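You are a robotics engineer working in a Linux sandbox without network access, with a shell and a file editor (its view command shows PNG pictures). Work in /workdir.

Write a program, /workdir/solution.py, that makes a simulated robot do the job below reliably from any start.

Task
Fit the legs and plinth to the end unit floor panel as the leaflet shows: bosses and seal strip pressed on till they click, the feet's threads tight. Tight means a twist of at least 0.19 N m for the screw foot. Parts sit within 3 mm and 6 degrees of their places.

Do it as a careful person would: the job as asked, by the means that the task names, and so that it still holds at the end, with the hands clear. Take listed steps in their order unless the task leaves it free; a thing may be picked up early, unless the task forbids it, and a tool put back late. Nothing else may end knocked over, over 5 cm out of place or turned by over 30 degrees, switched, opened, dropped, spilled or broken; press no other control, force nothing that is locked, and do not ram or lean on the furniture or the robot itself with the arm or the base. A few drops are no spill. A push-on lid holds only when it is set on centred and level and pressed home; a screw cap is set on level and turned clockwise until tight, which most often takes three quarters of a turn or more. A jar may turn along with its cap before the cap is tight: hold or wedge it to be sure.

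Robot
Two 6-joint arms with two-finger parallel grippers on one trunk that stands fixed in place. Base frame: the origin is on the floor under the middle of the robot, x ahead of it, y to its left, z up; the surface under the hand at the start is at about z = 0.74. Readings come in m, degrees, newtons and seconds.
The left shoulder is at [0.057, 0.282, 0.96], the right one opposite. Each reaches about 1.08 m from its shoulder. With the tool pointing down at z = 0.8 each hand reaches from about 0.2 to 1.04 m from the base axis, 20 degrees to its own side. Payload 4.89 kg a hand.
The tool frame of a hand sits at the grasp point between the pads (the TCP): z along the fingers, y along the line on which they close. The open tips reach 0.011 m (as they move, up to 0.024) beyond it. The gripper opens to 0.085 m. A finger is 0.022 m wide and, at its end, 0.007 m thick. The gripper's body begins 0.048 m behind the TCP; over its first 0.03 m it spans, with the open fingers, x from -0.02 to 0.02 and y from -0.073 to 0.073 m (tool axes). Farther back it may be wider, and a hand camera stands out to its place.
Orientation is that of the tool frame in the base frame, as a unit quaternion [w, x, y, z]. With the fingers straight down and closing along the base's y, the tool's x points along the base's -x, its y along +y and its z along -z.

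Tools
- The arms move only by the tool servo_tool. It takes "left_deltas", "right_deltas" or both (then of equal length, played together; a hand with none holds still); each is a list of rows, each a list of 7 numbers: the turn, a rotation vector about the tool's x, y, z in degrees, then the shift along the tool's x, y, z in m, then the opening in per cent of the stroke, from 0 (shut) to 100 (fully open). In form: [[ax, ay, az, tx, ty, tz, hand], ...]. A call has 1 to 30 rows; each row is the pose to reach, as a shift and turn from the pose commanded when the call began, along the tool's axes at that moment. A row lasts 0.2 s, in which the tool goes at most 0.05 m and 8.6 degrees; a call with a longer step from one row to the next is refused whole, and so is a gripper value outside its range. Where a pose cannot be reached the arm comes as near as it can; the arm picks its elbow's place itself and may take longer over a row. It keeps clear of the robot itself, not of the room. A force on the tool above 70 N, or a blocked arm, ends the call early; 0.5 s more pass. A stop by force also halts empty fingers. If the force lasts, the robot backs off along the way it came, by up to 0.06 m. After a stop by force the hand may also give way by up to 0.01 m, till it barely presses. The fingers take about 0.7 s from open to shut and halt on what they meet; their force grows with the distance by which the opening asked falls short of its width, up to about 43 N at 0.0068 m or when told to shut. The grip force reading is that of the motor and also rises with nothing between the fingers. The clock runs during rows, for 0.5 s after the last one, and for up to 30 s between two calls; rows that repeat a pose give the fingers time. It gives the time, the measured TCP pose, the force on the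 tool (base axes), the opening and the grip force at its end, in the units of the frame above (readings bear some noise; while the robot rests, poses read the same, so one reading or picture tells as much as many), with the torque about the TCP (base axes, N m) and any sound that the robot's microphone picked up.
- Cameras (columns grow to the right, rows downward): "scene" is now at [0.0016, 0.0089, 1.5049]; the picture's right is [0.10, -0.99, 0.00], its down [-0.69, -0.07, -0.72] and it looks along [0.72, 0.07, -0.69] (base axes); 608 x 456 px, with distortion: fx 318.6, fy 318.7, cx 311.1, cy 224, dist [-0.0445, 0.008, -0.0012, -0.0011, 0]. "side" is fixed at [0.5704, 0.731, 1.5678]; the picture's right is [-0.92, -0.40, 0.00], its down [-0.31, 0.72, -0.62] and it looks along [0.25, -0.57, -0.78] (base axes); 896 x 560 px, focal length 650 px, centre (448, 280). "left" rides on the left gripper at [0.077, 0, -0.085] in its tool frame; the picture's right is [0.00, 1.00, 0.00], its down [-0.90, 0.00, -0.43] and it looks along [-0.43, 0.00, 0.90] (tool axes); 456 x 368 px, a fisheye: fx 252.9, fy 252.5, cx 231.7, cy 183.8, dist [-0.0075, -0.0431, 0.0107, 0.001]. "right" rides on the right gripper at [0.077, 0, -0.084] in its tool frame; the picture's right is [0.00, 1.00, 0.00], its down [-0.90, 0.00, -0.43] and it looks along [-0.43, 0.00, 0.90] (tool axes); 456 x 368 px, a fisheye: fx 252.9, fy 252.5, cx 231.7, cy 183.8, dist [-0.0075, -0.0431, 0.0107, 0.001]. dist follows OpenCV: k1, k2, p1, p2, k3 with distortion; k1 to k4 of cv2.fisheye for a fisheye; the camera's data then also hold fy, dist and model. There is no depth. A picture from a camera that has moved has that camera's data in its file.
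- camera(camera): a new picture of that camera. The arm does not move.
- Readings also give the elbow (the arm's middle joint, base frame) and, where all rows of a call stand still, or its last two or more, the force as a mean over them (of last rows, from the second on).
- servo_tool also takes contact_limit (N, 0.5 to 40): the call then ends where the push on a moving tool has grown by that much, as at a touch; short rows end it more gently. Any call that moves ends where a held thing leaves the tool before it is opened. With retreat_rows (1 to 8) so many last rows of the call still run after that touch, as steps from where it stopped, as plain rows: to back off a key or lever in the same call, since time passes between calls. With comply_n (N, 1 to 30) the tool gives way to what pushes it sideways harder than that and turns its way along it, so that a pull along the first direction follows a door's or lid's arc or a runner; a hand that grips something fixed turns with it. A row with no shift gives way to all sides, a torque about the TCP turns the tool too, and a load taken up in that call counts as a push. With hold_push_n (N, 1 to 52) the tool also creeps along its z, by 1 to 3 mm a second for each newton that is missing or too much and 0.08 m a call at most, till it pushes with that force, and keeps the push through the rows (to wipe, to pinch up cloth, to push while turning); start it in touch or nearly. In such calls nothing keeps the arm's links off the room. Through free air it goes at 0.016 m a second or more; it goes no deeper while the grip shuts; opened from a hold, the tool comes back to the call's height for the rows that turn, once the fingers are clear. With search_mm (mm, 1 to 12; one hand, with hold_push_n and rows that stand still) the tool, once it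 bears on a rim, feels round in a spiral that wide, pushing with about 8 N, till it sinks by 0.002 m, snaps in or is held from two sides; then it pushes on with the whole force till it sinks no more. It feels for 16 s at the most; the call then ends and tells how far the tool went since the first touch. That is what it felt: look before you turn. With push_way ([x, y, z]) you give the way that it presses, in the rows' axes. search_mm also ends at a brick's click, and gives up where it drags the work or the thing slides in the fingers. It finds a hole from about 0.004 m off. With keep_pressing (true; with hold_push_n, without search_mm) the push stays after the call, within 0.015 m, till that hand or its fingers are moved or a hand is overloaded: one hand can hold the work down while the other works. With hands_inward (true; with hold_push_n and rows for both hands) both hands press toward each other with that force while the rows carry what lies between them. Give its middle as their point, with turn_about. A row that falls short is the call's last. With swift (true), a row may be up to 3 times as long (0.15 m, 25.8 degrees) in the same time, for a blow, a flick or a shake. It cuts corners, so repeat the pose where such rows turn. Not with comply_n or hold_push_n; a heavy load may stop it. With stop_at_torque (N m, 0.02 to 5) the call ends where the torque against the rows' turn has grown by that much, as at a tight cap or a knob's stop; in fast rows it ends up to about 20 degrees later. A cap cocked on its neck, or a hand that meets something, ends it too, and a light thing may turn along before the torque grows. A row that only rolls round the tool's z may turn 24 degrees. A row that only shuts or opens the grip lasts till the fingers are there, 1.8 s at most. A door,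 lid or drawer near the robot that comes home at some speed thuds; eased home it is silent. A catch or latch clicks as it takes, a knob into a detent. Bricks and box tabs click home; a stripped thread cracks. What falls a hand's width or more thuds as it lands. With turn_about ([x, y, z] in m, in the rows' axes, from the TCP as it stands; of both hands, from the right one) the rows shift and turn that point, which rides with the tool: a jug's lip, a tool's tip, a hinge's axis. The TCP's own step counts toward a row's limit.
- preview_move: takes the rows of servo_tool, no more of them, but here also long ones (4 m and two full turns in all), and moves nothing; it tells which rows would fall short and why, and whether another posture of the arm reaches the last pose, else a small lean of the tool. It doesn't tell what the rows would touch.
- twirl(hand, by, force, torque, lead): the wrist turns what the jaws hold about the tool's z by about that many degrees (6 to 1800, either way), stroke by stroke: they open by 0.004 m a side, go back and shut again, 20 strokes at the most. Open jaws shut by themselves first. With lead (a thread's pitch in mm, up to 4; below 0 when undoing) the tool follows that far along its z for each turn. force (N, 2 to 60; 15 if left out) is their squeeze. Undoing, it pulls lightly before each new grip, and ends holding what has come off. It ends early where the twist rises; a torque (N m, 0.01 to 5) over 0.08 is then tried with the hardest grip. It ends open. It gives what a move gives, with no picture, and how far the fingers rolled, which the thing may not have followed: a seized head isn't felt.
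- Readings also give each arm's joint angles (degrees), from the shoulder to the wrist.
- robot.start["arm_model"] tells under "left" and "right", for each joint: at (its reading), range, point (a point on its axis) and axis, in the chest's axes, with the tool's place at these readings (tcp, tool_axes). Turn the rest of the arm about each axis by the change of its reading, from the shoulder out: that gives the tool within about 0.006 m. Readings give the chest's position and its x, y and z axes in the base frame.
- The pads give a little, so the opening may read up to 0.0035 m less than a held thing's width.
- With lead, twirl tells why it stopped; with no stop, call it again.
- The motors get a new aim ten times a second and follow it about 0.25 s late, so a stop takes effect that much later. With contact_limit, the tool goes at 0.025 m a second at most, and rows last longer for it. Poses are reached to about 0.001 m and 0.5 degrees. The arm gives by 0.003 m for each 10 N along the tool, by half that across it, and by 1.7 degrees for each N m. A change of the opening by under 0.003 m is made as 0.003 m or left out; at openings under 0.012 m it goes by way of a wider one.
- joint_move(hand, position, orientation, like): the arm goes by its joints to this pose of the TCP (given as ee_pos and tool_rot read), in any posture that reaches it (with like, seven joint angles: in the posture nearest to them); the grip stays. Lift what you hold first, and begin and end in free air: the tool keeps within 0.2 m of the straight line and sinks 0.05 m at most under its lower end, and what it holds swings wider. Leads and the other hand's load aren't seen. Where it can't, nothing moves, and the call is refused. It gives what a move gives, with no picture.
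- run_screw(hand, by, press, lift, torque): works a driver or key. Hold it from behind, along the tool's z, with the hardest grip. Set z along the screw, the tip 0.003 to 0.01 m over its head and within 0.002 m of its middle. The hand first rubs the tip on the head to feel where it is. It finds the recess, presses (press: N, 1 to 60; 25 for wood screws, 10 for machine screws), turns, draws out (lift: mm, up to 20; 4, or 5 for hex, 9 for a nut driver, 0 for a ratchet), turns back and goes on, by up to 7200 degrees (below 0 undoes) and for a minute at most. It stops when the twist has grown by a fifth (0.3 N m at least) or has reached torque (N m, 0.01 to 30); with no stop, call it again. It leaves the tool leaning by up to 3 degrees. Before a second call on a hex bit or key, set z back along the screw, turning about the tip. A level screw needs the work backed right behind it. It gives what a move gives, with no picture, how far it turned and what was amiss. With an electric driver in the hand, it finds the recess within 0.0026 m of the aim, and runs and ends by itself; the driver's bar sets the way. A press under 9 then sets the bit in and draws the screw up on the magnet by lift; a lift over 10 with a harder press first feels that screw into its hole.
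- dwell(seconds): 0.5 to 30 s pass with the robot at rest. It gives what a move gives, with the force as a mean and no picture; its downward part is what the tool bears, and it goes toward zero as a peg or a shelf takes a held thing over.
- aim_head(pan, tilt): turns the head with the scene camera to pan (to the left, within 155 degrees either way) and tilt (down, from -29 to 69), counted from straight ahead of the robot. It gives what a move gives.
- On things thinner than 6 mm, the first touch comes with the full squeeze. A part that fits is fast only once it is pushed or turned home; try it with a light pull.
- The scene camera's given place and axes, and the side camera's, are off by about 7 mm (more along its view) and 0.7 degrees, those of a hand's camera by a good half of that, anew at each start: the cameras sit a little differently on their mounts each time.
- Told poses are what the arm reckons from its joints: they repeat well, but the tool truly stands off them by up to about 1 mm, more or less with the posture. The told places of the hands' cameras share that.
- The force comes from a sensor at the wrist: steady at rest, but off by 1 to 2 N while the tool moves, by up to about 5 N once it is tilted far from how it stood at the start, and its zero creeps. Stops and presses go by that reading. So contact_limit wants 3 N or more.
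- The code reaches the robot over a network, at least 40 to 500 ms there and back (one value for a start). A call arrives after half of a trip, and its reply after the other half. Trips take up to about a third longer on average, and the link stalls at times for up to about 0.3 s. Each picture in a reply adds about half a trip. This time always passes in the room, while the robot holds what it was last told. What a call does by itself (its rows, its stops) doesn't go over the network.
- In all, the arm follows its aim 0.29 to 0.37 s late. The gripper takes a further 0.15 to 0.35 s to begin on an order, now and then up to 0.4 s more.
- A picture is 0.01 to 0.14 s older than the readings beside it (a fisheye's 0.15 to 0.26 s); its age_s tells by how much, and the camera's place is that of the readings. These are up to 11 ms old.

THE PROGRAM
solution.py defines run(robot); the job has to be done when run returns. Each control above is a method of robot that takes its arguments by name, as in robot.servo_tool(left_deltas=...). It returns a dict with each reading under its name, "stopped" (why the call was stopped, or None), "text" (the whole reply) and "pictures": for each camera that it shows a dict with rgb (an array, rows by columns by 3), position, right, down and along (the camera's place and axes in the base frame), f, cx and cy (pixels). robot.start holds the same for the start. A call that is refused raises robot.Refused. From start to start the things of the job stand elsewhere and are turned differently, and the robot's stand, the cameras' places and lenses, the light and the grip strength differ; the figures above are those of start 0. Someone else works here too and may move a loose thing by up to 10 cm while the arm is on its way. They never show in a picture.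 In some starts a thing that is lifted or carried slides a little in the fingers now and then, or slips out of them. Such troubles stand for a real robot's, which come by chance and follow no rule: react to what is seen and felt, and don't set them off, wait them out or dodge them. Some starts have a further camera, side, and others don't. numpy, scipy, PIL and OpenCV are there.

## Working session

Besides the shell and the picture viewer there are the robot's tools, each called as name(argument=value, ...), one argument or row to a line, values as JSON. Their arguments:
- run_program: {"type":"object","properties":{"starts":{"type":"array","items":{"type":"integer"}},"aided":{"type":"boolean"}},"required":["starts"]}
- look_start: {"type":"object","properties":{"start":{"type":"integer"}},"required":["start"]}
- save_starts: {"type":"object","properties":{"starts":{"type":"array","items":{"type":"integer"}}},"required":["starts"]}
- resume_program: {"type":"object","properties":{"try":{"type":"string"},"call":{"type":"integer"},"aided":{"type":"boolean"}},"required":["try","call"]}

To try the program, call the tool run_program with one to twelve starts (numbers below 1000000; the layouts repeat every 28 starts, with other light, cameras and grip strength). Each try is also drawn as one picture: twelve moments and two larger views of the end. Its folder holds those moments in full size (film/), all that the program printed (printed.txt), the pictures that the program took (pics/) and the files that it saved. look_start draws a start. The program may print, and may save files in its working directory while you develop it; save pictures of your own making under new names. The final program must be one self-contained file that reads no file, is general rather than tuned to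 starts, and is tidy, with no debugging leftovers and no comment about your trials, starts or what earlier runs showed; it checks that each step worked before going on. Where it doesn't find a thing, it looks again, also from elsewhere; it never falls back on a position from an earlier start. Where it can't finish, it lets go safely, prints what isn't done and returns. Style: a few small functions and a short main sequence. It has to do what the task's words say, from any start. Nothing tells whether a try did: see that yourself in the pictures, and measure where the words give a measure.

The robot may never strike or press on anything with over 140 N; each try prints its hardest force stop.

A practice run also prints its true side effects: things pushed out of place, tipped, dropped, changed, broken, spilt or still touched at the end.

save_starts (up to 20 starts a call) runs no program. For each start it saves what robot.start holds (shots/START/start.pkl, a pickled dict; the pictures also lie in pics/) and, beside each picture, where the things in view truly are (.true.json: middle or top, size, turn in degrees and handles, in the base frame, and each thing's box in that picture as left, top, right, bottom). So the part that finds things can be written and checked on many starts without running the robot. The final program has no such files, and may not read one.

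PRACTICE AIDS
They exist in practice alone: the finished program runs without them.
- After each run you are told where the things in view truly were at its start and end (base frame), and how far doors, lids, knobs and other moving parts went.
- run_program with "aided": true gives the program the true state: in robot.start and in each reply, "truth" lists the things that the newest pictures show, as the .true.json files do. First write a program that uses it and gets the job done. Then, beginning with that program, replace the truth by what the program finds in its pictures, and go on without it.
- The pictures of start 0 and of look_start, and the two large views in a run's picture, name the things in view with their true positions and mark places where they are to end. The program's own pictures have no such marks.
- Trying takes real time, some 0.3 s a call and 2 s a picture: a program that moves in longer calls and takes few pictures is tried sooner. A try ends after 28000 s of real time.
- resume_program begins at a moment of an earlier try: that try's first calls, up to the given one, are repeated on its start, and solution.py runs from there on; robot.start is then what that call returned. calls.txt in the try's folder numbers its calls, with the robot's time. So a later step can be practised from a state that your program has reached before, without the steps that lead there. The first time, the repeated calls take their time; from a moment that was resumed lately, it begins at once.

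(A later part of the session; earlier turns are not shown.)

```bash
cd /workdir && cat src/e_room.py src/f_arm.py src/g_cell.py
```

```text
# ---------------------------------------------------------------- the room

class Room:
    """Solids to keep clear of, and clutter: points that may be taken up by other things.
    Height over the table counts fivefold, as it is known well."""

    def __init__(self, solids, clutter):
        self.solids, self.clutter = solids, clutter
        self.centres = np.array([s.pose[:3, 3] for s in solids])
        self.extents = np.array([np.abs(s.pose[:3, :3]) @ s.half for s in solids])

    def gap(self, points, care=0.08):
        lo, hi = points.min(0) - care, points.max(0) + care
        near = ((self.centres + self.extents > lo) & (self.centres - self.extents < hi)).all(1)
        over_table = 5 * (points[:, 2].min() - TABLE)
        return min(care, over_table, distance(list(itertools.compress(self.solids, near)), points).min())

    def crowding(self, points):
        """A cost for the points that lie in clutter."""
        return np.sqrt(np.isfinite(self.clutter.query(points, distance_upper_bound=VOXEL)[0]).sum())


# ---------------------------------------------------------------- the arms

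UPPER_ARM, FOREARM, INSET, WRIST, TOOL = 0.425, 0.392, 0.134, 0.1, 0.242
LONGEST = UPPER_ARM + FOREARM - 0.006
CRUISE = TABLE + 0.17
HAND_POINTS = {}


class Trouble(Exception):
    """A step did not work."""


def hand_points(opening):
    key = round(opening / 0.002)
    if key not in HAND_POINTS:
        solids = hand_solids(key * 0.002) + CAMERA_SOLIDS
        points = lattice(solids, 0.011)
        HAND_POINTS[key] = points[distance(solids, points) > -0.002]
    return HAND_POINTS[key]


def eased(count):
    """Shares of the way that start and end gently."""
    t = np.arange(1, count + 1) / count
    return 0.5 * t + 0.5 * t * t * (3 - 2 * t)


class Arm:
    """One arm with its hand and camera. A posture is: the heading of the arm's plane, the reach and height of the
    wrist in that plane, and the wrist's pitch, swing and roll."""

    def __init__(self, robot, name, readings):
        self.robot, self.name, self.readings = robot, name, readings
        self.side = 1 if name == "left" else -1
        self.shoulder = np.array(readings["chest position"]) + robot.start["arm_model"][name]["point"][0]
        self.mount = np.eye(4)
        self.asked = STROKE

    @property
    def pose(self):
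        T = shift(*self.readings[self.name + "_ee_pos"])
        T[:3, :3] = Rotation.from_quat(np.roll(self.readings[self.name + "_tool_rot"], -1)).as_matrix()
        return T

    @property
    def opening(self):
        return min(self.readings[self.name + "_gripper_width"], STROKE)

    @property
    def force(self):
        return np.array(self.readings[self.name + "_contact_force"])

    def posture(self, T):
        z = T[:3, 2]
        w = T[:3, 3] - TOOL * z - self.shoulder
        way = np.arctan2(w[1], w[0]) + self.side * np.arcsin(min(1, INSET / np.hypot(w[0], w[1])))
        ahead, across = np.array([np.cos(way), np.sin(way), 0]), np.array([-np.sin(way), np.cos(way), 0])
        a = unit(np.cross(z, across))
        p = w - WRIST * a
        pitch, roll = np.arctan2(a[2], a @ ahead), np.arctan2(-np.cross(z, a) @ T[:3, 0], -a @ T[:3, 0])
        return np.array([np.degrees(way), p @ ahead, p[2], *np.degrees([pitch, np.arcsin(z @ across), roll])])

    def pose_at(self, q):
        wrist = shift(*self.shoulder) @ turn(Z, q[0]) @ shift(q[1], -self.side * INSET, q[2]) @ turn(Y, -q[3])
        return wrist @ shift(WRIST) @ turn(X, q[4]) @ DOWN @ turn(Z, q[5]) @ shift(z=TOOL)

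    def slack(self, T):
        """How far the pose lies within the arm's reach, in m; below zero it is out of reach."""
        q = self.posture(T)
        return min(LONGEST - np.hypot(q[1], q[2]), q[1] - 0.2, (173 - abs(q[5])) / 500, (65 - abs(q[4])) / 500)

    def link_points(self, T):
        """Points on the axes of the forearm and of the wrist's housings."""
        q = self.posture(T)
        plane = shift(*self.shoulder) @ turn(Z, q[0])
        span = min(np.hypot(q[1], q[2]), LONGEST)
        rise = np.arctan2(q[2], q[1]) + np.arccos((UPPER_ARM ** 2 + span ** 2 - FOREARM ** 2) / (2 * UPPER_ARM * span))
        elbow, end, cap, p = apply(plane, [[UPPER_ARM * np.cos(rise), 0, UPPER_ARM * np.sin(rise)], [q[1], 0, q[2]],
                                           [q[1], self.side * 0.02, q[2]], [q[1], -self.side * INSET, q[2]]])
        w = T[:3, 3] - TOOL * T[:3, 2]
        links = [(elbow, end, 12), (cap, p, 6), (p - 0.3 * (w - p), w, 5), (w - 0.03 * T[:3, 2], w + 0.05 * T[:3, 2], 3)]
        return np.vstack([np.linspace(*link) for link in links])

    def clearance(self, T, opening, room, load=None):
        """The least gap between the room and the arm, its hand and the points of its load (tool frame)."""
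        points = hand_points(opening) if load is None else np.vstack([hand_points(opening), load])
        return min(room.gap(apply(T, points)), room.gap(self.link_points(T)) - 0.047)

    def call(self, control, **arguments):
        reply = getattr(self.robot, control)(**arguments)
        self.readings.update(reply)
        return reply

    def play(self, poses, opening=None, **options):
        """Runs through poses, a row each, with the fingers at an opening (m)."""
        self.asked = self.asked if opening is None else float(np.clip(opening, 0, STROKE))
        while True:
            rows = []
            for T in poses[:30]:
                v = as_vector(inv(self.pose) @ T)
                if np.linalg.norm(v[3:]) > 170:
                    break
                rows.append([*map(float, v[3:]), *map(float, v[:3]), 100 * self.asked / STROKE])
            reply = self.call("servo_tool", **{self.name + "_deltas": rows}, **options)
            poses = poses[len(rows):]
            if not poses or reply["stopped"]:
                return reply

    def straight(self, goal, step=0.02):
        start = self.pose
        v = as_vector(inv(start) @ goal)
        count = int(1.3 * max(np.linalg.norm(v[:3]) / step, np.linalg.norm(v[3:]) / 6)) + 1
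        return [start @ nudge(v * t) for t in eased(count)]

    def line(self, goal, opening=None, step=0.02, **options):
        return self.play(self.straight(goal, step), opening, **options)

    def fingers(self, opening):
        return self.play([self.pose], opening)

    def press(self, force, rows=8, **options):
        return self.play([self.pose] * rows, hold_push_n=force, push_way=list(map(float, -self.pose[2, :3])), **options)

    def sweep(self, postures):
        """Poses along a chain of postures, spaced as rows."""
        chain = np.vstack([np.linspace(a, b, 12, endpoint=False) for a, b in zip(postures, postures[1:])] + [postures[-1]])
        poses = [self.pose_at(q) for q in chain]
        steps = np.array([as_vector(inv(a) @ b) for a, b in zip(poses, poses[1:])])
        time = np.r_[0, np.cumsum(np.maximum(np.linalg.norm(steps[:, :3], axis=1) / 0.047,
                                             np.linalg.norm(steps[:, 3:], axis=1) / 8.1) + 1e-6)]
        marks = time[-1] * eased(int(1.27 * time[-1]) + 1)
        return [self.pose_at([np.interp(t, time, column) for column in chain.T]) for t in marks]

    def route(self, goal, opening, room, load=None):
        """Rows that lead to the goal clear of the room: directly, or by way of raised postures."""
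        ends = [self.posture(self.pose), self.posture(goal)]
        gaps = [self.clearance(T, opening, room, load) for T in (self.pose, goal)]

        def raised(q, height, back):
            height = max(q[2], min(q[2] + height, 0.45))
            return np.r_[q[0], min(q[1] - back, np.sqrt(max(LONGEST, np.hypot(*q[1:3])) ** 2 - height ** 2)), height, q[3:]]

        def clear(T):
            away = [T[:3, 3] - end[:3, 3] for end in (self.pose, goal)]
            wanted = min([0.02] + [0.7 * gap - 0.001 + 0.15 * np.linalg.norm(d) for gap, d in zip(gaps, away)])
            high = T[2, 3] > CRUISE or any(d[2] > np.hypot(d[0], d[1]) - 0.03 for d in away)
            return high and self.clearance(T, opening, room, load) > wanted

        lifts = sorted(itertools.product((0, 0.05, 0.1, 0.17, 0.25), (0, 0.05, 0.1, 0.17, 0.25), (0, 0.06, 0.15)),
                       key=lambda c: c[0] + c[1] + 4 * c[2])
        for first, last, back in lifts:
            poses = self.sweep([ends[0], raised(ends[0], first, back), raised(ends[1], last, back), ends[1]])
            halfway = (a @ nudge(as_vector(inv(a) @ b) / 2) for a, b in zip([self.pose] + poses, poses))
            if all(map(clear, itertools.chain(poses, halfway))):
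                return poses
        raise Trouble("no clear way for the %s arm" % self.name)

    def travel(self, goal, room, opening=None, load=None):
        for _ in range(2):
            width = self.opening if opening is None else max(opening, self.opening)
            stopped = self.play(self.route(goal, width, room, load), opening)["stopped"]
            if load is not None or "left the tool" not in (stopped or ""):
                break
        if np.linalg.norm(self.pose[:3, 3] - goal[:3, 3]) > 0.01:
            raise Trouble("the %s arm was stopped: %s" % (self.name, stopped))

    def look(self):
        self.call("dwell", seconds=0.5)
        picture = self.robot.camera(camera=self.name)["pictures"][self.name]
        return View(picture, self.mount, placed(self.pose, hand_solids(self.opening)))


def aimed(eye, target, way=None):
    """The tool pose that puts the hand's camera at the eye, with the target in the free part of its picture."""
    along = unit(np.asarray(target, float) - eye)
    way = heading(along) if way is None else way
    right = unit(np.cross(turn(Z, way)[:3, 0] + 0.5 * Z, along))
    camera = shift(*eye)
    camera[:3, :3] = np.column_stack([right, np.cross(along, right), along])
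    return camera @ turn(X, -8) @ inv(CAMERA)


# ---------------------------------------------------------------- the workplace

SEEN = 0.45
UNKNOWN_FURNITURE = [box(0.52, 1.5, -1, 1, 0.6, 0.895), box(1.1, 1.5, -1, 1, 0.6, 1.02)]
# For the left hand: its camera's place, the spot that it looks at, and its heading; y counts from the panel.
OUTLOOKS = [((0.58, 0.29, 1.1), (0.72, 0.27), 0), ((0.8, 0.27, 1.08), (0.88, 0.2), -30),
            ((0.94, 0.17, 1.06), (0.93, 0.16), -130), ((0.72, 0.2, 1.02), (0.78, 0.03), -75),
            ((0.68, -0.03, 1.02), (0.8, 0.1), 45)]


def furniture(board):
    """What stands fixed around the board's stand: a higher bench on the left, and the leaflets behind."""
    at = shift(*board[:2, 3], TABLE)
    leaflets = placed(shift(0.053) @ turn(Y, 30), [box(0, 0.05, 0.05, 0.49, 0, 0.31)]) + placed(
        shift(0.04) @ turn(Y, 20), [box(0, 0.1, -0.8, 0.05, 0, 0.2)]) + [box(0.085, 0.4, -0.8, 0.05, 0, 0.28)]
    bench = [box(-0.46, 0.5, 0.52, 1.2, -0.1, 0.14), box(-0.14, 0.5, 0.59, 1.2, 0.14, 0.19), box(0.17, 0.5, 0.52, 1.2, 0.14, 0.35)]
    return placed(at, leaflets + bench)


class Cell:
    """The arms, and what is known of the things on the table."""

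    def __init__(self, robot):
        self.readings = dict(robot.start)
        self.arms = [Arm(robot, name, self.readings) for name in ("left", "right")]
        self.parts, self.clutter, self.hold = [], cKDTree(np.zeros((1, 3))), None
        self.furniture = UNKNOWN_FURNITURE

    def all(self, shape):
        return [part for part in self.parts if part.shape is shape]

    @property
    def panel(self):
        return self.all(PANEL)[0]

    @property
    def board(self):
        return self.all(BOARD)[0]

    def others(self, *ignored):
        return solids_of(part for part in self.parts if part not in ignored)

    def room(self, *ignored):
        return Room(self.furniture + self.others(*ignored), self.clutter)

    def rest(self, arm):
        goal = shift(0.45, arm.side * 0.42, 1.05) @ DOWN
        if np.linalg.norm(arm.pose[:3, 3] - goal[:3, 3]) > 0.02:
            arm.travel(goal, self.room())

    def make_way(self, arm):
        self.rest(self.arms[self.arms[0] is arm])

    def look_from(self, arm, eye, target, way):
        """A picture from about there, in a list; the list is empty if the hand cannot get there."""
        goal = aimed(np.array(eye), (*target, TABLE + 0.02), way)
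        for _ in range(30):
            if arm.slack(goal) < 0.003:
                goal = shift(*0.01 * unit(arm.shoulder - goal[:3, 3])[:2]) @ goal
        self.make_way(arm)
        try:
            arm.travel(goal, self.room(), STROKE)
        except Trouble:
            return []
        return [arm.look()]

    def move_panel(self, pose):
        change = pose @ inv(self.panel.pose)
        for part in self.parts:
            if part.fitted or part is self.panel:
                part.pose = change @ part.pose


def find_panel(cell, views):
    """Finds the panel, or follows it if it has been moved."""
    if cell.parts:
        pose, score = settle(PANEL, cell.panel.pose, views, cell.others(cell.panel))
        log("panel still there? %.2f" % score, mm(inv(cell.panel.pose) @ pose))
        if score > SEEN:
            return cell.move_panel(pose)
    found = discover(Volume(views, (0.6, -0.35), (1.0, 0.45)), {PANEL: 1}, [], True, 0.25)
    if not found:
        raise Trouble("the floor panel was not found")
    if any(part.fitted for part in cell.parts):
        ways = (found[0].pose, found[0].pose @ turn(Z, 180))
        cell.move_panel(max(ways, key=lambda pose: pose[:3, 0] @ cell.panel.pose[:3, 0]))
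    else:
        cell.parts[:1] = found


def find_parts(cell, views):
    """Keeps the loose parts that are still where they were, and searches for the others."""
    for part in cell.parts[1:]:
        if not part.fitted:
            part.pose, score = settle(part.shape, part.pose, best_views(views, part.pose, part.shape, 4), cell.others(part))
            log("  still there?", part.shape.name, "%.2f" % score)
            if score < SEEN:
                cell.parts.remove(part)
    y = cell.panel.pose[1, 3]
    volume = Volume(views, (0.595, y - 0.5), (1.03, y + 0.44))
    for usual, least in ((True, SEEN), (False, 0.33)):
        for group in ([BOARD], [TUBE, FOOT, BOSS, RING], [STRIP, GRILLE]):
            wanted = {shape: KIT[shape] - len(cell.all(shape)) for shape in group}
            found = discover(volume, wanted, cell.parts, usual, least)
            log("  found", usual, [(p.shape.name, round(p.score, 2), p.pose[:3, 3].round(3).tolist(), round(tilt(p.pose))) for p in found])
            cell.parts += found
    cell.clutter = volume.clutter()


def survey(cell, aside=0.0):
    """Looks the table over with both hands, from places shifted by aside, and finds the parts."""
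    views = {arm: cell.look_from(arm, (0.64 + aside, 0.15 * arm.side, 1.14), (0.78, 0.15 * arm.side), 0)
             for arm in cell.arms[::-1]}
    find_panel(cell, sum(views.values(), []))
    y = cell.panel.pose[1, 3]
    for arm in cell.arms:
        for (ex, ey, ez), (x, across), way in OUTLOOKS:
            eye = ex + aside, y + (ey + aside) * arm.side, ez
            views[arm] += cell.look_from(arm, eye, (x, y + across * arm.side), way * arm.side)
        if not any(part.fitted for part in cell.parts):
            arm.mount, cell.panel.pose, _ = calibrate(views[arm], cell.panel.pose)
            for view in views[arm]:
                view.mount = arm.mount
    views = sum(views.values(), [])
    cell.move_panel(settle(PANEL, cell.panel.pose, views, cell.others(cell.panel))[0])
    find_parts(cell, views)
    if cell.all(BOARD) and cell.furniture is UNKNOWN_FURNITURE:
        cell.furniture = furniture(cell.board.pose)
```

```bash
cd /workdir && cat src/h_plan.py src/i_skills.py
```

```text
# ---------------------------------------------------------------- choosing grips

# pose: the tool in the part's frame; width: of the part there; spare: how much wider the fingers come in
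Grip = namedtuple("Grip", "pose width spare cost")
Move = namedtuple("Move", "cost arm part grip start goal")

ORDER = [BOSS, TUBE, RING, BOARD, GRILLE, STRIP, FOOT]
# How far a part is lifted off its place, and how far it goes down into its seat.
LIFT = {BOSS: 0.03, TUBE: 0.04, FOOT: 0.035, RING: 0.03, BOARD: 0.035, GRILLE: 0.03, STRIP: 0.03}
ENTRY = {BOSS: 0.011, TUBE: 0.028, FOOT: 0.032, RING: 0.101, BOARD: 0.017, GRILLE: 0.05, STRIP: 0.01}
BACK_OFF = 0.055
LEANS = (0, -10, 10, -20, 20, -30, 30, -40, 40, -50, 50, 60)


def seats(shape):
    """Where the parts of a kind belong, in the panel's frame."""
    heights = {BOSS: 0, TUBE: 0.005, RING: 0.032, FOOT: 0.1025}
    if shape in heights:
        return [shift(x, y, heights[shape]) for x, y in LEGS[:KIT[shape]]]
    return [shift(0.0902, 0, {BOARD: 0, GRILLE: 0.09, STRIP: 0.13}[shape])]


def pinches(width, low, top, leans=LEANS, spare=0.018, at=np.eye(4), cost=0.0):
    """Grips across y that reach down to the height low; what the pads cover below top is centred on the z axis."""
    tip = tip_reach(width)
    for lean in leans:
        tool = DOWN @ turn(Y, lean)
        pad = apply(tool, lattice([box(-0.011, 0.011, 0, 0, tip - 0.037, tip)], 0.002))
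        rise = low - pad[:, 2].min()
        pose = at @ shift(-pad[pad[:, 2] + rise < top, 0].mean(), 0, rise) @ tool
        yield Grip(pose, width, spare, cost + (lean / 30) ** 2 + 0.3 * (lean > 0))


def grips(shape):
    if shape is BOSS:
        return [*pinches(0.0414, 0.008, 0.0315, LEANS[:-1])]
    if shape is TUBE:
        return [*pinches(0.0326, 0.1, 0.13)]
    if shape is FOOT:
        return [*pinches(0.0554, 0.028, 0.0415)]
    if shape is RING:
        # Well leant, so that the tube passes the palm; with the camera on top, which then looks down the tube.
        ends = [grip for way in (90, -90)
                for grip in pinches(0.0655, 0.0015, 0.011, (40, 45, 50), 0.014, shift(0.012) @ turn(Z, way))]
        return ends + [grip for way in (0, 30, -30) for half in (0, 180)
                       for grip in pinches(0.041, 0.0015, 0.0125, (0, -20, 20, 45), 0.014, turn(Z, way + half), 0.5)]
    if shape is GRILLE:
        return [grip for y in (0, 0.025, -0.025)
                for grip in pinches(0.022, 0.02, 0.04, LEANS[:-1], 0.022, shift(y=y) @ turn(Z, 90), abs(y) * 40)]
    if shape is STRIP:
        return [grip for y in (0, 0.03, -0.03, 0.06, -0.06)
                for grip in pinches(0.021, 0.0015, 0.012, LEANS[:-3], at=shift(y=y) @ turn(Z, 90), cost=abs(y) * 15)]
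    # The board is held from inside its notch by opening the fingers, or by its faces under the notch.
    inside = [Grip(shift(-0.006, 0, 0.14) @ turn(Z, half) @ DOWN @ turn(Y, sign * lean) @ shift(z=0.018), 0.062, -0.008,
                   lean / 30 + half / 100) for half, sign in ((0, -1), (180, 1)) for lean in range(20, 50, 5)]
    return inside + [grip for way in (90, -90) for grip in pinches(0.016, 0.065, 0.09, (0, 10), at=turn(Z, way))]


def alike(shape, pose):
    """The poses that look and fit the same."""
    return [pose @ turn(Z, way) for way in range(0, 360, shape.period or 15)]


def takes(part):
    """(cost, pose): how a part may be taken. The light grille tips over a little to suit the fingers."""
    about = shift(z=0.03)
    tips = (0, 10, -10, 20, -20, 30, -30) if part.shape is GRILLE else (0,)
    return [(abs(tip) / 6, pose @ about @ turn(Y, tip) @ inv(about)) for pose in alike(part.shape, part.pose) for tip in tips]


def stance(arm, grip, poses, top, room, limit):
    """The cheapest (cost, pose) at which the arm can take or leave a part, and raise it to the height top."""
    ranked = []
    for cost, pose in poses:
        tool = pose @ grip.pose
        stops = [tool, shift(z=top - pose[2, 3]) @ tool, tool @ shift(z=-BACK_OFF)]
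        slack = min(arm.slack(T) for T in stops)
        if slack > 0.002:
            q = arm.posture(tool)
            ranked.append((cost + 0.5 * (q[5] / 180) ** 2 + (q[4] / 90) ** 2 + 30 * max(0, 0.02 - slack), pose, stops))
    best, opening = (limit, None), min(grip.width + grip.spare, STROKE)
    for cost, pose, stops in sorted(ranked, key=lambda entry: entry[0]):
        gap = 1.0
        for T in stops:
            if gap > 0.002 and cost + 200 * max(0, 0.012 - gap) < best[0]:
                gap = min(gap, arm.clearance(T, opening, room))
        cost += 200 * max(0, 0.012 - gap)
        if gap > 0.002 and cost < best[0]:
            cost += room.crowding(apply(stops[0], hand_points(opening)))
            best = (cost, pose) if cost < best[0] else best
    return best


def best_move(arms, part, goals, entry, room, limit=20.0):
    """The cheapest way to bring the part to one of the goals (cost, pose) with a single grip, or None."""
    best, top = None, min(pose[2, 3] for _, pose in goals) + entry + 0.012
    for grip, arm in itertools.product(sorted(grips(part.shape), key=lambda g: g.cost), arms):
        first, start = stance(arm, grip, takes(part), part.pose[2, 3] + LIFT[part.shape], room, limit - grip.cost)
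        if start is not None:
            last, goal = stance(arm, grip, goals, top, room, limit - grip.cost - first)
            if goal is not None:
                limit = grip.cost + first + last
                best = Move(limit, arm, part, grip, start, goal)
    return best


def fitting_move(cell, part, seat, start=None, limit=20.0):
    """The best move to the seat, from where the part is or from start, once the earlier steps are done."""
    earlier = ORDER[:ORDER.index(part.shape)]
    done = [Part(shape, cell.panel.pose @ place) for shape in earlier for place in seats(shape)]
    rest = [other for other in cell.parts if other is not part and other.shape not in earlier]
    room = Room(cell.furniture + solids_of(done + rest), cell.clutter)
    there = part if start is None else Part(part.shape, start)
    goals = [(0, pose) for pose in alike(part.shape, cell.panel.pose @ seat)]
    return best_move(cell.arms, there, goals, ENTRY[part.shape], room, limit)


def stopovers(cell, part):
    """Poses in which a part can wait for a better grip: on the panel, or turned where it lies."""
    shape, panel = part.shape, cell.panel.pose
    if shape is BOARD:
        return [panel @ seats(BOARD)[0] @ turn(Z, 180)]
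    ways = {GRILLE: (0, 25, -25), RING: (90, -90, 60, -60, 120, -120)}.get(shape, (0,))
    spots = [panel @ shift(x, 0, -shape.points[:, 2].min()) @ turn(Z, way) for x in (-0.014, -0.065, 0.014, 0.06) for way in ways]
    if shape in (RING, GRILLE):
        here = shift(*part.middle[:2], TABLE)
        spots += [here @ turn(Z, way) @ shift(*-shape.middle[:2]) for way in range(0, shape.period, 30)]
    room = cell.room(part)
    return [spot for spot in spots if distance(room.solids, apply(shift(z=0.005) @ spot, shape.points)).min() > 0.004]


def stopover_move(cell, part, seat, limit):
    """The first of two moves by way of a stopover, with the cost of both; None if that is over the limit."""
    best, room = None, cell.room(part)
    for spot in stopovers(cell, part):
        crowding = room.crowding(apply(spot, part.shape.points)) if spot[2, 3] < TABLE + 0.01 else 0
        second = fitting_move(cell, part, seat, spot, limit - crowding)
        goals = [(crowding, pose) for pose in alike(part.shape, spot)]
        first = second and best_move(cell.arms, part, goals, 0.02, room, limit - second.cost)
        if first:
            limit = first.cost + second.cost
            best = first._replace(cost=limit)
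    return best
# ---------------------------------------------------------------- taking, carrying and letting go

class Hold:
    """A part in a hand."""

    def __init__(self, arm, part, grip, pose):
        self.arm, self.part, self.grip = arm, part, grip
        self.offset = inv(arm.pose) @ pose

    @property
    def pose(self):
        return self.arm.pose @ self.offset

    @property
    def firm(self):
        return abs(self.arm.opening - self.grip.width) < 0.005

    def check(self):
        if not self.firm:
            raise Trouble("the %s is not in the fingers" % self.part.shape.name)

    def move(self, pose, **options):
        reply = self.arm.line(pose @ inv(self.offset), **options)
        self.check()
        return reply

    def push(self, force, rows=8, **options):
        """Presses straight down; tells whether something clicked."""
        return clicked(self.arm.press(force, rows, **options))

    def height(self, goal):
        return self.pose[2, 3] - goal[2, 3]


def clicked(reply):
    return any(line.startswith("heard") and ("snap" in line or "click" in line) for line in reply["text"].splitlines())


def reach(cell, move):
    """Brings the fingers round a part, with a last look at it on the way."""
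    arm, part, grip = move.arm, move.part, move.grip
    tool = move.start @ grip.pose
    cell.make_way(arm)
    arm.travel(tool @ shift(z=-BACK_OFF), cell.room(), grip.width + grip.spare)
    view = arm.look()
    pose, score = settle(part.shape, part.pose, [view], cell.others(part))
    log("k%d" % keep("hover", view, parts=dump(cell), index=cell.parts.index(part), pose=pose), "reach", part.shape.name, arm.name, "cost %.1f score %.2f" % (move.cost, score), "moved", mm(shift(*-part.pose[:3, 3]) @ pose @ inv(part.pose) @ shift(*part.pose[:3, 3])), "at", pose[:3, 3])
    if score < 0.3:
        raise Trouble("the %s is not where it was" % part.shape.name)
    tool, part.pose = pose @ inv(part.pose) @ tool, pose
    arm.line(tool @ shift(z=-0.8 * BACK_OFF))
    arm.line(tool, contact_limit=5 if grip.spare < 0 else 8)
    return tool


def pick(cell, move):
    arm, part, grip = move.arm, move.part, move.grip
    tool = reach(cell, move)
    arm.fingers(STROKE if grip.spare < 0 else 0)
    hold = cell.hold = Hold(arm, part, grip, tool @ inv(grip.pose))
    log("  width", arm.opening, "off", 1000 * as_vector(inv(tool) @ arm.pose)[:3], arm.force)
    hold.check()
    hold.move(shift(z=LIFT[part.shape]) @ hold.pose, step=0.01)
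    return hold


def carry(cell, hold, pose):
    load = apply(hold.offset, hold.part.shape.points)
    hold.arm.travel(pose @ inv(hold.offset), cell.room(hold.part), load=load)
    hold.check()


def inspect(cell, hold):
    """Takes a picture and finds how the part really sits in the fingers."""
    view, shape, tool = hold.arm.look(), hold.part.shape, hold.arm.pose
    spread = [0.004, 0.0005, 0.0001, 1, 5, 1]
    pose, score = fit(shape, hold.pose, [view], spread, tool, (8, 6, 4, 3, 2, 2))
    log("  k%d held %.2f" % (keep("held", view, parts=dump(cell), index=cell.parts.index(hold.part), nominal=hold.pose, pose=pose, tool=tool), score), mm(inv(tool) @ pose @ inv(hold.pose) @ tool))
    hold.offset = inv(tool) @ pose
    return view


def let_go(cell, hold):
    arm = hold.arm
    hold.part.pose, cell.hold = hold.pose, None
    arm.fingers(hold.grip.width + hold.grip.spare)
    arm.line(arm.pose @ shift(z=-BACK_OFF))


def park(cell, move):
    """Sets a part down at a stopover."""
    hold = pick(cell, move)
    carry(cell, hold, shift(z=0.03) @ move.goal)
    inspect(cell, hold)
    hold.move(shift(z=0.006) @ move.goal)
    hold.move(shift(z=-0.003) @ move.goal, contact_limit=4)
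    log("  parked at", 1000 * hold.height(move.goal), hold.arm.force)
    let_go(cell, hold)
    hold.part.pose = move.goal


def sight_assembly(cell, view, others):
    """Corrects the place of the panel, with all that is fitted to it, by a picture; returns the fit's score."""
    panel = cell.panel.pose
    fitted = [part for part in cell.parts if part.fitted]
    whole = Shape("assembly", PANEL.solids + placed(inv(panel), solids_of(fitted)), None, PANEL.marks, step=0.004)
    others = others + cell.others(cell.panel, *fitted, cell.hold and cell.hold.part)
    pose, score = fit(whole, panel, [view], [0.003, 0.003, 0.001, 0.1, 0.1, 1], others=others)
    log("  assembly %.2f" % score, mm(inv(panel) @ pose))
    return pose, score


def line_up(cell, hold, goal):
    """Brings the part over its seat, and corrects the goal by a look at what it goes onto."""
    shape = hold.part.shape
    carry(cell, hold, shift(z=ENTRY[shape] + 0.014) @ goal)
    view = inspect(cell, hold)
    held = placed(hold.pose, shape.solids)
    change = sight_assembly(cell, view, held)[0] @ inv(cell.panel.pose)
    if shape in (GRILLE, STRIP):
        pose, score = fit(BOARD, change @ cell.board.pose, [view], [0.002, 0.002, 0.0001, 0.05, 0.05, 1],
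                          others=held + cell.others(cell.board, hold.part))
        log("  board %.2f" % score, mm(inv(change @ cell.board.pose) @ pose))
        change = pose @ inv(cell.board.pose)
    goal = change @ goal
    hold.move(shift(z=ENTRY[shape] + 0.007) @ goal)
    return goal
```

```bash
cd /workdir && cat ex9.py; echo -------; cat ex10.py; echo -------; cat ex11.py; echo ------; cat ex12.py
```

```text
def where(hold,goal,t): log('  ',t,(hold.pose[:3,3]-goal[:3,3])*1000,'F',hold.arm.force,'T',np.array(hold.arm.readings[hold.arm.name+'_torque']),'w',hold.arm.opening)
def best(cell,shape,seat):
    m=None
    for p in [p for p in cell.all(shape) if not p.fitted]: m=fitting_move(cell,p,seat,limit=m.cost if m else 20) or m
    return m
def after(cell,part,arm,sp):
    v=arm.look(); p,s=fit(part.shape,part.pose,[v],sp,others=cell.others(part)); log('  after k%d'%keep('after',v,parts=dump(cell),index=cell.parts.index(part),pose=p),s,mm(inv(part.pose)@p)); return p
def grab(cell,shape,s):
    for k in range(3):
        try:
            m=best(cell,shape,s)
            if not m:
                for p in [p for p in cell.all(shape) if not p.fitted]: m=stopover_move(cell,p,s,m.cost if m else 20) or m
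                park(cell,m); m=best(cell,shape,s)
            return m,pick(cell,m)
        except Trouble as t:
            log('TROUBLE',str(t)); cell.hold=None; survey(cell)
def enter(cell,hold,goal,limit=5):
    entry=ENTRY[hold.part.shape]; u=unit(hold.arm.pose[:3,0]*[1,1,0]); v=np.cross(Z,u)
    pts=sorted(itertools.product(range(-3,4),range(-2,3)),key=lambda p:np.hypot(p[0],1.4*p[1]))
    for a,b in pts[:15]:
        aim=shift(*0.001*(a*u+b*v))@goal
        hold.move(shift(z=entry+0.003)@aim)
        hold.move(shift(z=-0.003)@aim,contact_limit=limit); where(hold,goal,'probe %d %d'%(a,b))
        if hold.height(goal)<entry-0.005: return aim
        hold.push(5,3); where(hold,goal,'  pushed'); log('   tcp-centre',hold.arm.pose[:3,3]-hold.pose[:3,3])
        hold.move(shift(z=0.003)@hold.pose)
    raise Trouble('no entry')
def run(robot):
    cell,resumed=restore(robot); P=cell.panel.pose
    if STEP==0:
        for t in cell.all(TUBE): t.pose=shift(z=0.002)@t.pose
        cell.board.pose=shift(.983,-.1495,.746); cell.furniture=furniture(cell.board.pose)
        g=cell.all(GRILLE)[0]
        park(cell,stopover_move(cell,g,seats(GRILLE)[0],20))
        save(cell,'parked')
    for s in seats(RING) if STEP<=1 else ():
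        m,hold=grab(cell,RING,s); arm=hold.arm; goal=line_up(cell,hold,P@s); where(hold,goal,'above')
        enter(cell,hold,goal); truth(cell,'ring')
        let_go(cell,hold); m.part.pose=P@s; m.part.fitted=True
        after(cell,m.part,arm,[.001,.001,.003,1,1,8]); truth(cell,'ring')
    if STEP<=1: save(cell,'rings')
    if STEP<=2:
        s=seats(BOARD)[0]; m,hold=grab(cell,BOARD,s); arm=hold.arm; goal=line_up(cell,hold,P@s); where(hold,goal,'above')
        hold.move(shift(z=-0.004)@goal,contact_limit=7); where(hold,goal,'down')
        if abs(hold.height(goal))>0.004: return
        let_go(cell,hold); m.part.pose=P@s; m.part.fitted=True
        m.part.pose=after(cell,m.part,arm,[.002,.002,.002,1,1,1]); truth(cell,'ring','board')
        save(cell,'board')
    if STEP<=3:
        s=seats(GRILLE)[0]; m,hold=grab(cell,GRILLE,s); arm=hold.arm; goal=line_up(cell,hold,m.goal); where(hold,goal,'above')
        enter(cell,hold,goal)
        hold.push(8); where(hold,goal,'push')
        let_go(cell,hold); m.part.pose=P@s; m.part.fitted=True
        after(cell,m.part,arm,[.002,.002,.002,1,1,1]); truth(cell,'grille','board')
        save(cell,'grille')
    s=seats(STRIP)[0]; m,hold=grab(cell,STRIP,s); arm=hold.arm; goal=line_up(cell,hold,m.goal); where(hold,goal,'above')
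    save(cell,'strip above')
    hold.move(shift(z=-0.003)@goal,contact_limit=5); where(hold,goal,'down'); arm.look()
    for f in (10,20,30):
        c=hold.push(f); where(hold,goal,'push %d'%f)
        if c: break
    let_go(cell,hold); m.part.pose=P@s; m.part.fitted=True
    after(cell,m.part,arm,[.002,.002,.002,1,1,1]); truth(cell,'strip','board'); arm.robot.camera(camera='side')
    save(cell,'strip')
STEP=1
-------
def where(hold,goal,t): log('  ',t,(hold.pose[:3,3]-goal[:3,3])*1000,'F',hold.arm.force,'T',np.array(hold.arm.readings[hold.arm.name+'_torque']),'w',hold.arm.opening)
def best(cell,shape,seat):
    m=None
    for p in [p for p in cell.all(shape) if not p.fitted]: m=fitting_move(cell,p,seat,limit=m.cost if m else 20) or m
    return m
def after(cell,part,arm,sp):
    v=arm.look(); p,s=fit(part.shape,part.pose,[v],sp,others=cell.others(part)); log('  after k%d'%keep('after',v,parts=dump(cell),index=cell.parts.index(part),pose=p),s,mm(inv(part.pose)@p)); return p
def grab(cell,shape,s):
    for k in range(3):
        try:
            m=best(cell,shape,s)
            if not m:
                for p in [p for p in cell.all(shape) if not p.fitted]: m=stopover_move(cell,p,s,m.cost if m else 20) or m
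                park(cell,m); m=best(cell,shape,s)
            return m,pick(cell,m)
        except Trouble as t:
            log('TROUBLE',str(t)); cell.hold=None; survey(cell)
def enter(cell,hold,goal,limit=5):
    entry=ENTRY[hold.part.shape]; u=unit(hold.arm.pose[:3,0]*[1,1,0]); v=np.cross(Z,u)
    pts=sorted(itertools.product(range(-3,4),range(-2,3)),key=lambda p:np.hypot(p[0],1.4*p[1]))
    for a,b in pts[:15]:
        aim=shift(*0.001*(a*u+b*v))@goal
        hold.move(shift(z=entry+0.003)@aim)
        hold.move(shift(z=-0.003)@aim,contact_limit=limit); where(hold,goal,'probe %d %d'%(a,b))
        if hold.height(goal)<entry-0.005: return aim
        hold.push(5,3); where(hold,goal,'  pushed'); log('   tcp-centre',hold.arm.pose[:3,3]-hold.pose[:3,3])
        hold.move(shift(z=0.003)@hold.pose)
    raise Trouble('no entry')

def err(hold,aim,t): log('   ',t,mm(shift(*-aim[:3,3])@hold.pose@inv(aim)@shift(*aim[:3,3])),'F',hold.arm.force,'T',np.array(hold.arm.readings[hold.arm.name+'_torque']))
def rehold(cell,part):
    arm=[a for a in cell.arms if a.name==part.arm][0]
    hold=cell.hold=Hold(arm,part,Grip(inv(part.offset),arm.opening,0.018,0),arm.pose@part.offset); return hold
def sight_board(cell,hold,goal):
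    V=[]; P=cell.panel.pose
    for side in (1,-1):
        hold.move(shift(*side*P[:3,0]*0.026+0.022*Z)@goal)
        view=inspect(cell,hold); view.blockers+=placed(hold.pose,STRIP.solids); V.append(view)
    oth=cell.others(cell.board,hold.part,*cell.all(GRILLE))
    pose,score=fit(BOARD,align(BOARD,P@seats(BOARD)[0],V,oth),V,[0.003,0.003,0.003,0.3,0.05,1],others=oth,reaches=(6,5,4,3,3,2,2))
    log('board %.2f'%score,mm(inv(P)@pose)); return pose
def run(robot):
    cell,resumed=restore(robot); P=cell.panel.pose; part=cell.all(STRIP)[0]
    hold=rehold(cell,part); arm=hold.arm
    hold.move(shift(z=0.008)@hold.pose)
    B=sight_board(cell,hold,part.goal); goal=max(alike(STRIP,B@shift(z=0.13)),key=lambda T:T[:3,0]@hold.pose[:3,0]); u=P[:3,0]
    hold.move(shift(z=0.02)@goal)
    for x in (0,1,-1,2,-2):
        aim=shift(*u*x*0.001)@goal
        hold.move(shift(z=0.016)@aim); hold.move(shift(z=0.003)@aim,contact_limit=4); err(hold,goal,'flat %d'%x)
        hold.move(shift(z=0.015-hold.height(goal))@hold.pose)
    B=sight_board(cell,hold,goal); goal=max(alike(STRIP,B@shift(z=0.13)),key=lambda T:T[:3,0]@hold.pose[:3,0])
    end=shift(y=-0.15*np.sign(goal[:3,1]@(arm.pose[:3,0]*-1))); log('low end',apply(goal@end,[0,0,0]))
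    tip=lambda a: end@turn(X,a*-np.sign(end[1,3]))@inv(end)
    hold.move(shift(z=0.02)@goal@tip(3))
    for x in (0,1,-1,2,-2):
        aim=shift(*u*x*0.001)@goal
        hold.move(shift(z=0.016)@aim@tip(3)); hold.move(shift(z=0.004)@aim@tip(3),contact_limit=4); err(hold,goal@tip(3),'tilted %d'%x)
        hold.move(shift(z=0.015-hold.height(goal@tip(3)))@hold.pose)
    part.goal=goal; part.offset=hold.offset; save(cell,'strip')
-------
def run(robot):
    cell,_=restore(robot); arm=cell.arms[1]; rng=np.random.default_rng(0); C=arm.pose; data=[]
    def go(Ts,tag):
        nonlocal C
        rows=[]
        for T in Ts:
            v=as_vector(inv(C)@T); rows.append([*map(float,v[3:]),*map(float,v[:3]),100.0])
        r=arm.call('servo_tool',right_deltas=rows); C=Ts[-1]; data.append((tag,C,arm.pose,r['right_ee_pos'],r['right_tool_rot']))
        print(tag,'cmd',(C[:3,3]*1000).round(2),'meas',r['right_ee_pos'],r['right_tool_rot'],'err',mm(shift(*-C[:3,3])@arm.pose@inv(C)@shift(*C[:3,3])).round(2))
    for k in range(8): go([shift(0.0003)@C],'x.3')
    for k in range(8): go([C@turn(Z,0.15)],'rz.15')
    for k in range(6): go([shift(*rng.uniform(-.01,.01,3))@C],'jump')
    go([C@turn(Y,4*k)@turn(Z,3*k) for k in range(1,6)],'lean')
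    for k in range(8): go([shift(0.0003)@C],'x.3')
    for k in range(8): go([C@turn(Z,0.15)],'rz.15')
    for k in range(10): go([C@nudge(np.r_[rng.uniform(-.01,.01,3),rng.uniform(-3,3,3)])],'both')
    for k in range(10): go([shift(*rng.uniform(-.01,.01,3))@C],'jump')
    for k in range(6):
        v=np.r_[rng.uniform(-.01,.01,3),rng.uniform(-3,3,3)]; go([C@nudge(v*t) for t in eased(5)],'eased')
    pickle.dump(data,open('d.pkl','wb'))
------
def where(hold,goal,t): log('  ',t,(hold.pose[:3,3]-goal[:3,3])*1000,'F',hold.arm.force,'T',np.array(hold.arm.readings[hold.arm.name+'_torque']),'w',hold.arm.opening)
def best(cell,shape,seat):
    m=None
    for p in [p for p in cell.all(shape) if not p.fitted]: m=fitting_move(cell,p,seat,limit=m.cost if m else 20) or m
    return m
def after(cell,part,arm,sp):
    v=arm.look(); p,s=fit(part.shape,part.pose,[v],sp,others=cell.others(part)); log('  after k%d'%keep('after',v,parts=dump(cell),index=cell.parts.index(part),pose=p),s,mm(inv(part.pose)@p)); return p
def grab(cell,shape,s):
    for k in range(3):
        try:
            m=best(cell,shape,s)
            if not m:
                for p in [p for p in cell.all(shape) if not p.fitted]: m=stopover_move(cell,p,s,m.cost if m else 20) or m
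                park(cell,m); m=best(cell,shape,s)
            return m,pick(cell,m)
        except Trouble as t:
            log('TROUBLE',str(t)); cell.hold=None; survey(cell)
def enter(cell,hold,goal,limit=5):
    entry=ENTRY[hold.part.shape]; u=unit(hold.arm.pose[:3,0]*[1,1,0]); v=np.cross(Z,u)
    pts=sorted(itertools.product(range(-3,4),range(-2,3)),key=lambda p:np.hypot(p[0],1.4*p[1]))
    for a,b in pts[:15]:
        aim=shift(*0.001*(a*u+b*v))@goal
        hold.move(shift(z=entry+0.003)@aim)
        hold.move(shift(z=-0.003)@aim,contact_limit=limit); where(hold,goal,'probe %d %d'%(a,b))
        if hold.height(goal)<entry-0.005: return aim
        hold.push(5,3); where(hold,goal,'  pushed'); log('   tcp-centre',hold.arm.pose[:3,3]-hold.pose[:3,3])
        hold.move(shift(z=0.003)@hold.pose)
    raise Trouble('no entry')

def err(hold,aim,t): log('   ',t,mm(shift(*-aim[:3,3])@hold.pose@inv(aim)@shift(*aim[:3,3])),'F',hold.arm.force,'T',np.array(hold.arm.readings[hold.arm.name+'_torque']))
def rehold(cell,part):
    arm=[a for a in cell.arms if a.name==part.arm][0]
    hold=cell.hold=Hold(arm,part,Grip(inv(part.offset),arm.opening,0.018,0),arm.pose@part.offset); return hold
def sight_board(cell,hold,goal):
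    V=[]; P=cell.panel.pose
    for side in (1,-1):
        hold.move(shift(*side*P[:3,0]*0.026+0.022*Z)@goal)
        view=inspect(cell,hold); view.blockers+=placed(hold.pose,STRIP.solids); V.append(view)
    oth=cell.others(cell.board,hold.part,*cell.all(GRILLE))
    pose,score=fit(BOARD,align(BOARD,P@seats(BOARD)[0],V,oth),V,[0.003,0.003,0.003,0.3,0.05,1],others=oth,reaches=(6,5,4,3,3,2,2))
    log('board %.2f'%score,mm(inv(P)@pose)); return pose

def run(robot):
    cell,resumed=restore(robot); P=cell.panel.pose; part=[p for p in cell.all(FOOT) if hasattr(p,'goal')][0]
    hold=rehold(cell,part); arm=hold.arm; goal=part.goal; u=P[:3,0]
    def feet():
        arm.robot.camera(camera=arm.name)
        print('      true',[(t['name'][-4:], t['centre'], t['yaw'], t['tilt']) for t in arm.robot.last.get('truth') or [] if np.linalg.norm(np.array(t['centre'])[:2]-goal[:2,3])<0.02])
    def show(t): log('  ',t,'z',1000*(arm.pose-goal)[:3,3],arm.force,np.array(arm.readings[arm.name+'_torque']),'roll',arm.posture(arm.pose)[5],arm.opening)
    z=arm.pose[2,3]; T=shift(*goal[:2,3],z)@turn(Z,heading(arm.pose[:3,1])-90)@DOWN
    arm.play([T@turn(Z,-20*k) for k in range(1,10)]); arm.fingers(0); show('grip')
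    for F in (20,40,50):
      for lim in (0.1,0.15,0.2,0.25,0.3,0.4):
        hold.push(F,10); T=arm.pose; show('pushed')
        r=arm.play([T@turn(Z,a) for a in (2,4,6,8,10,12,14,16,18,20)],hold_push_n=F,stop_at_torque=lim); show('F%d lim %.2f %s'%(F,lim,'STOP' if r['stopped'] else '')); feet()
        if not r['stopped'] and lim>0.14: break
    hold.push(1,6); arm.fingers(0.07)
```

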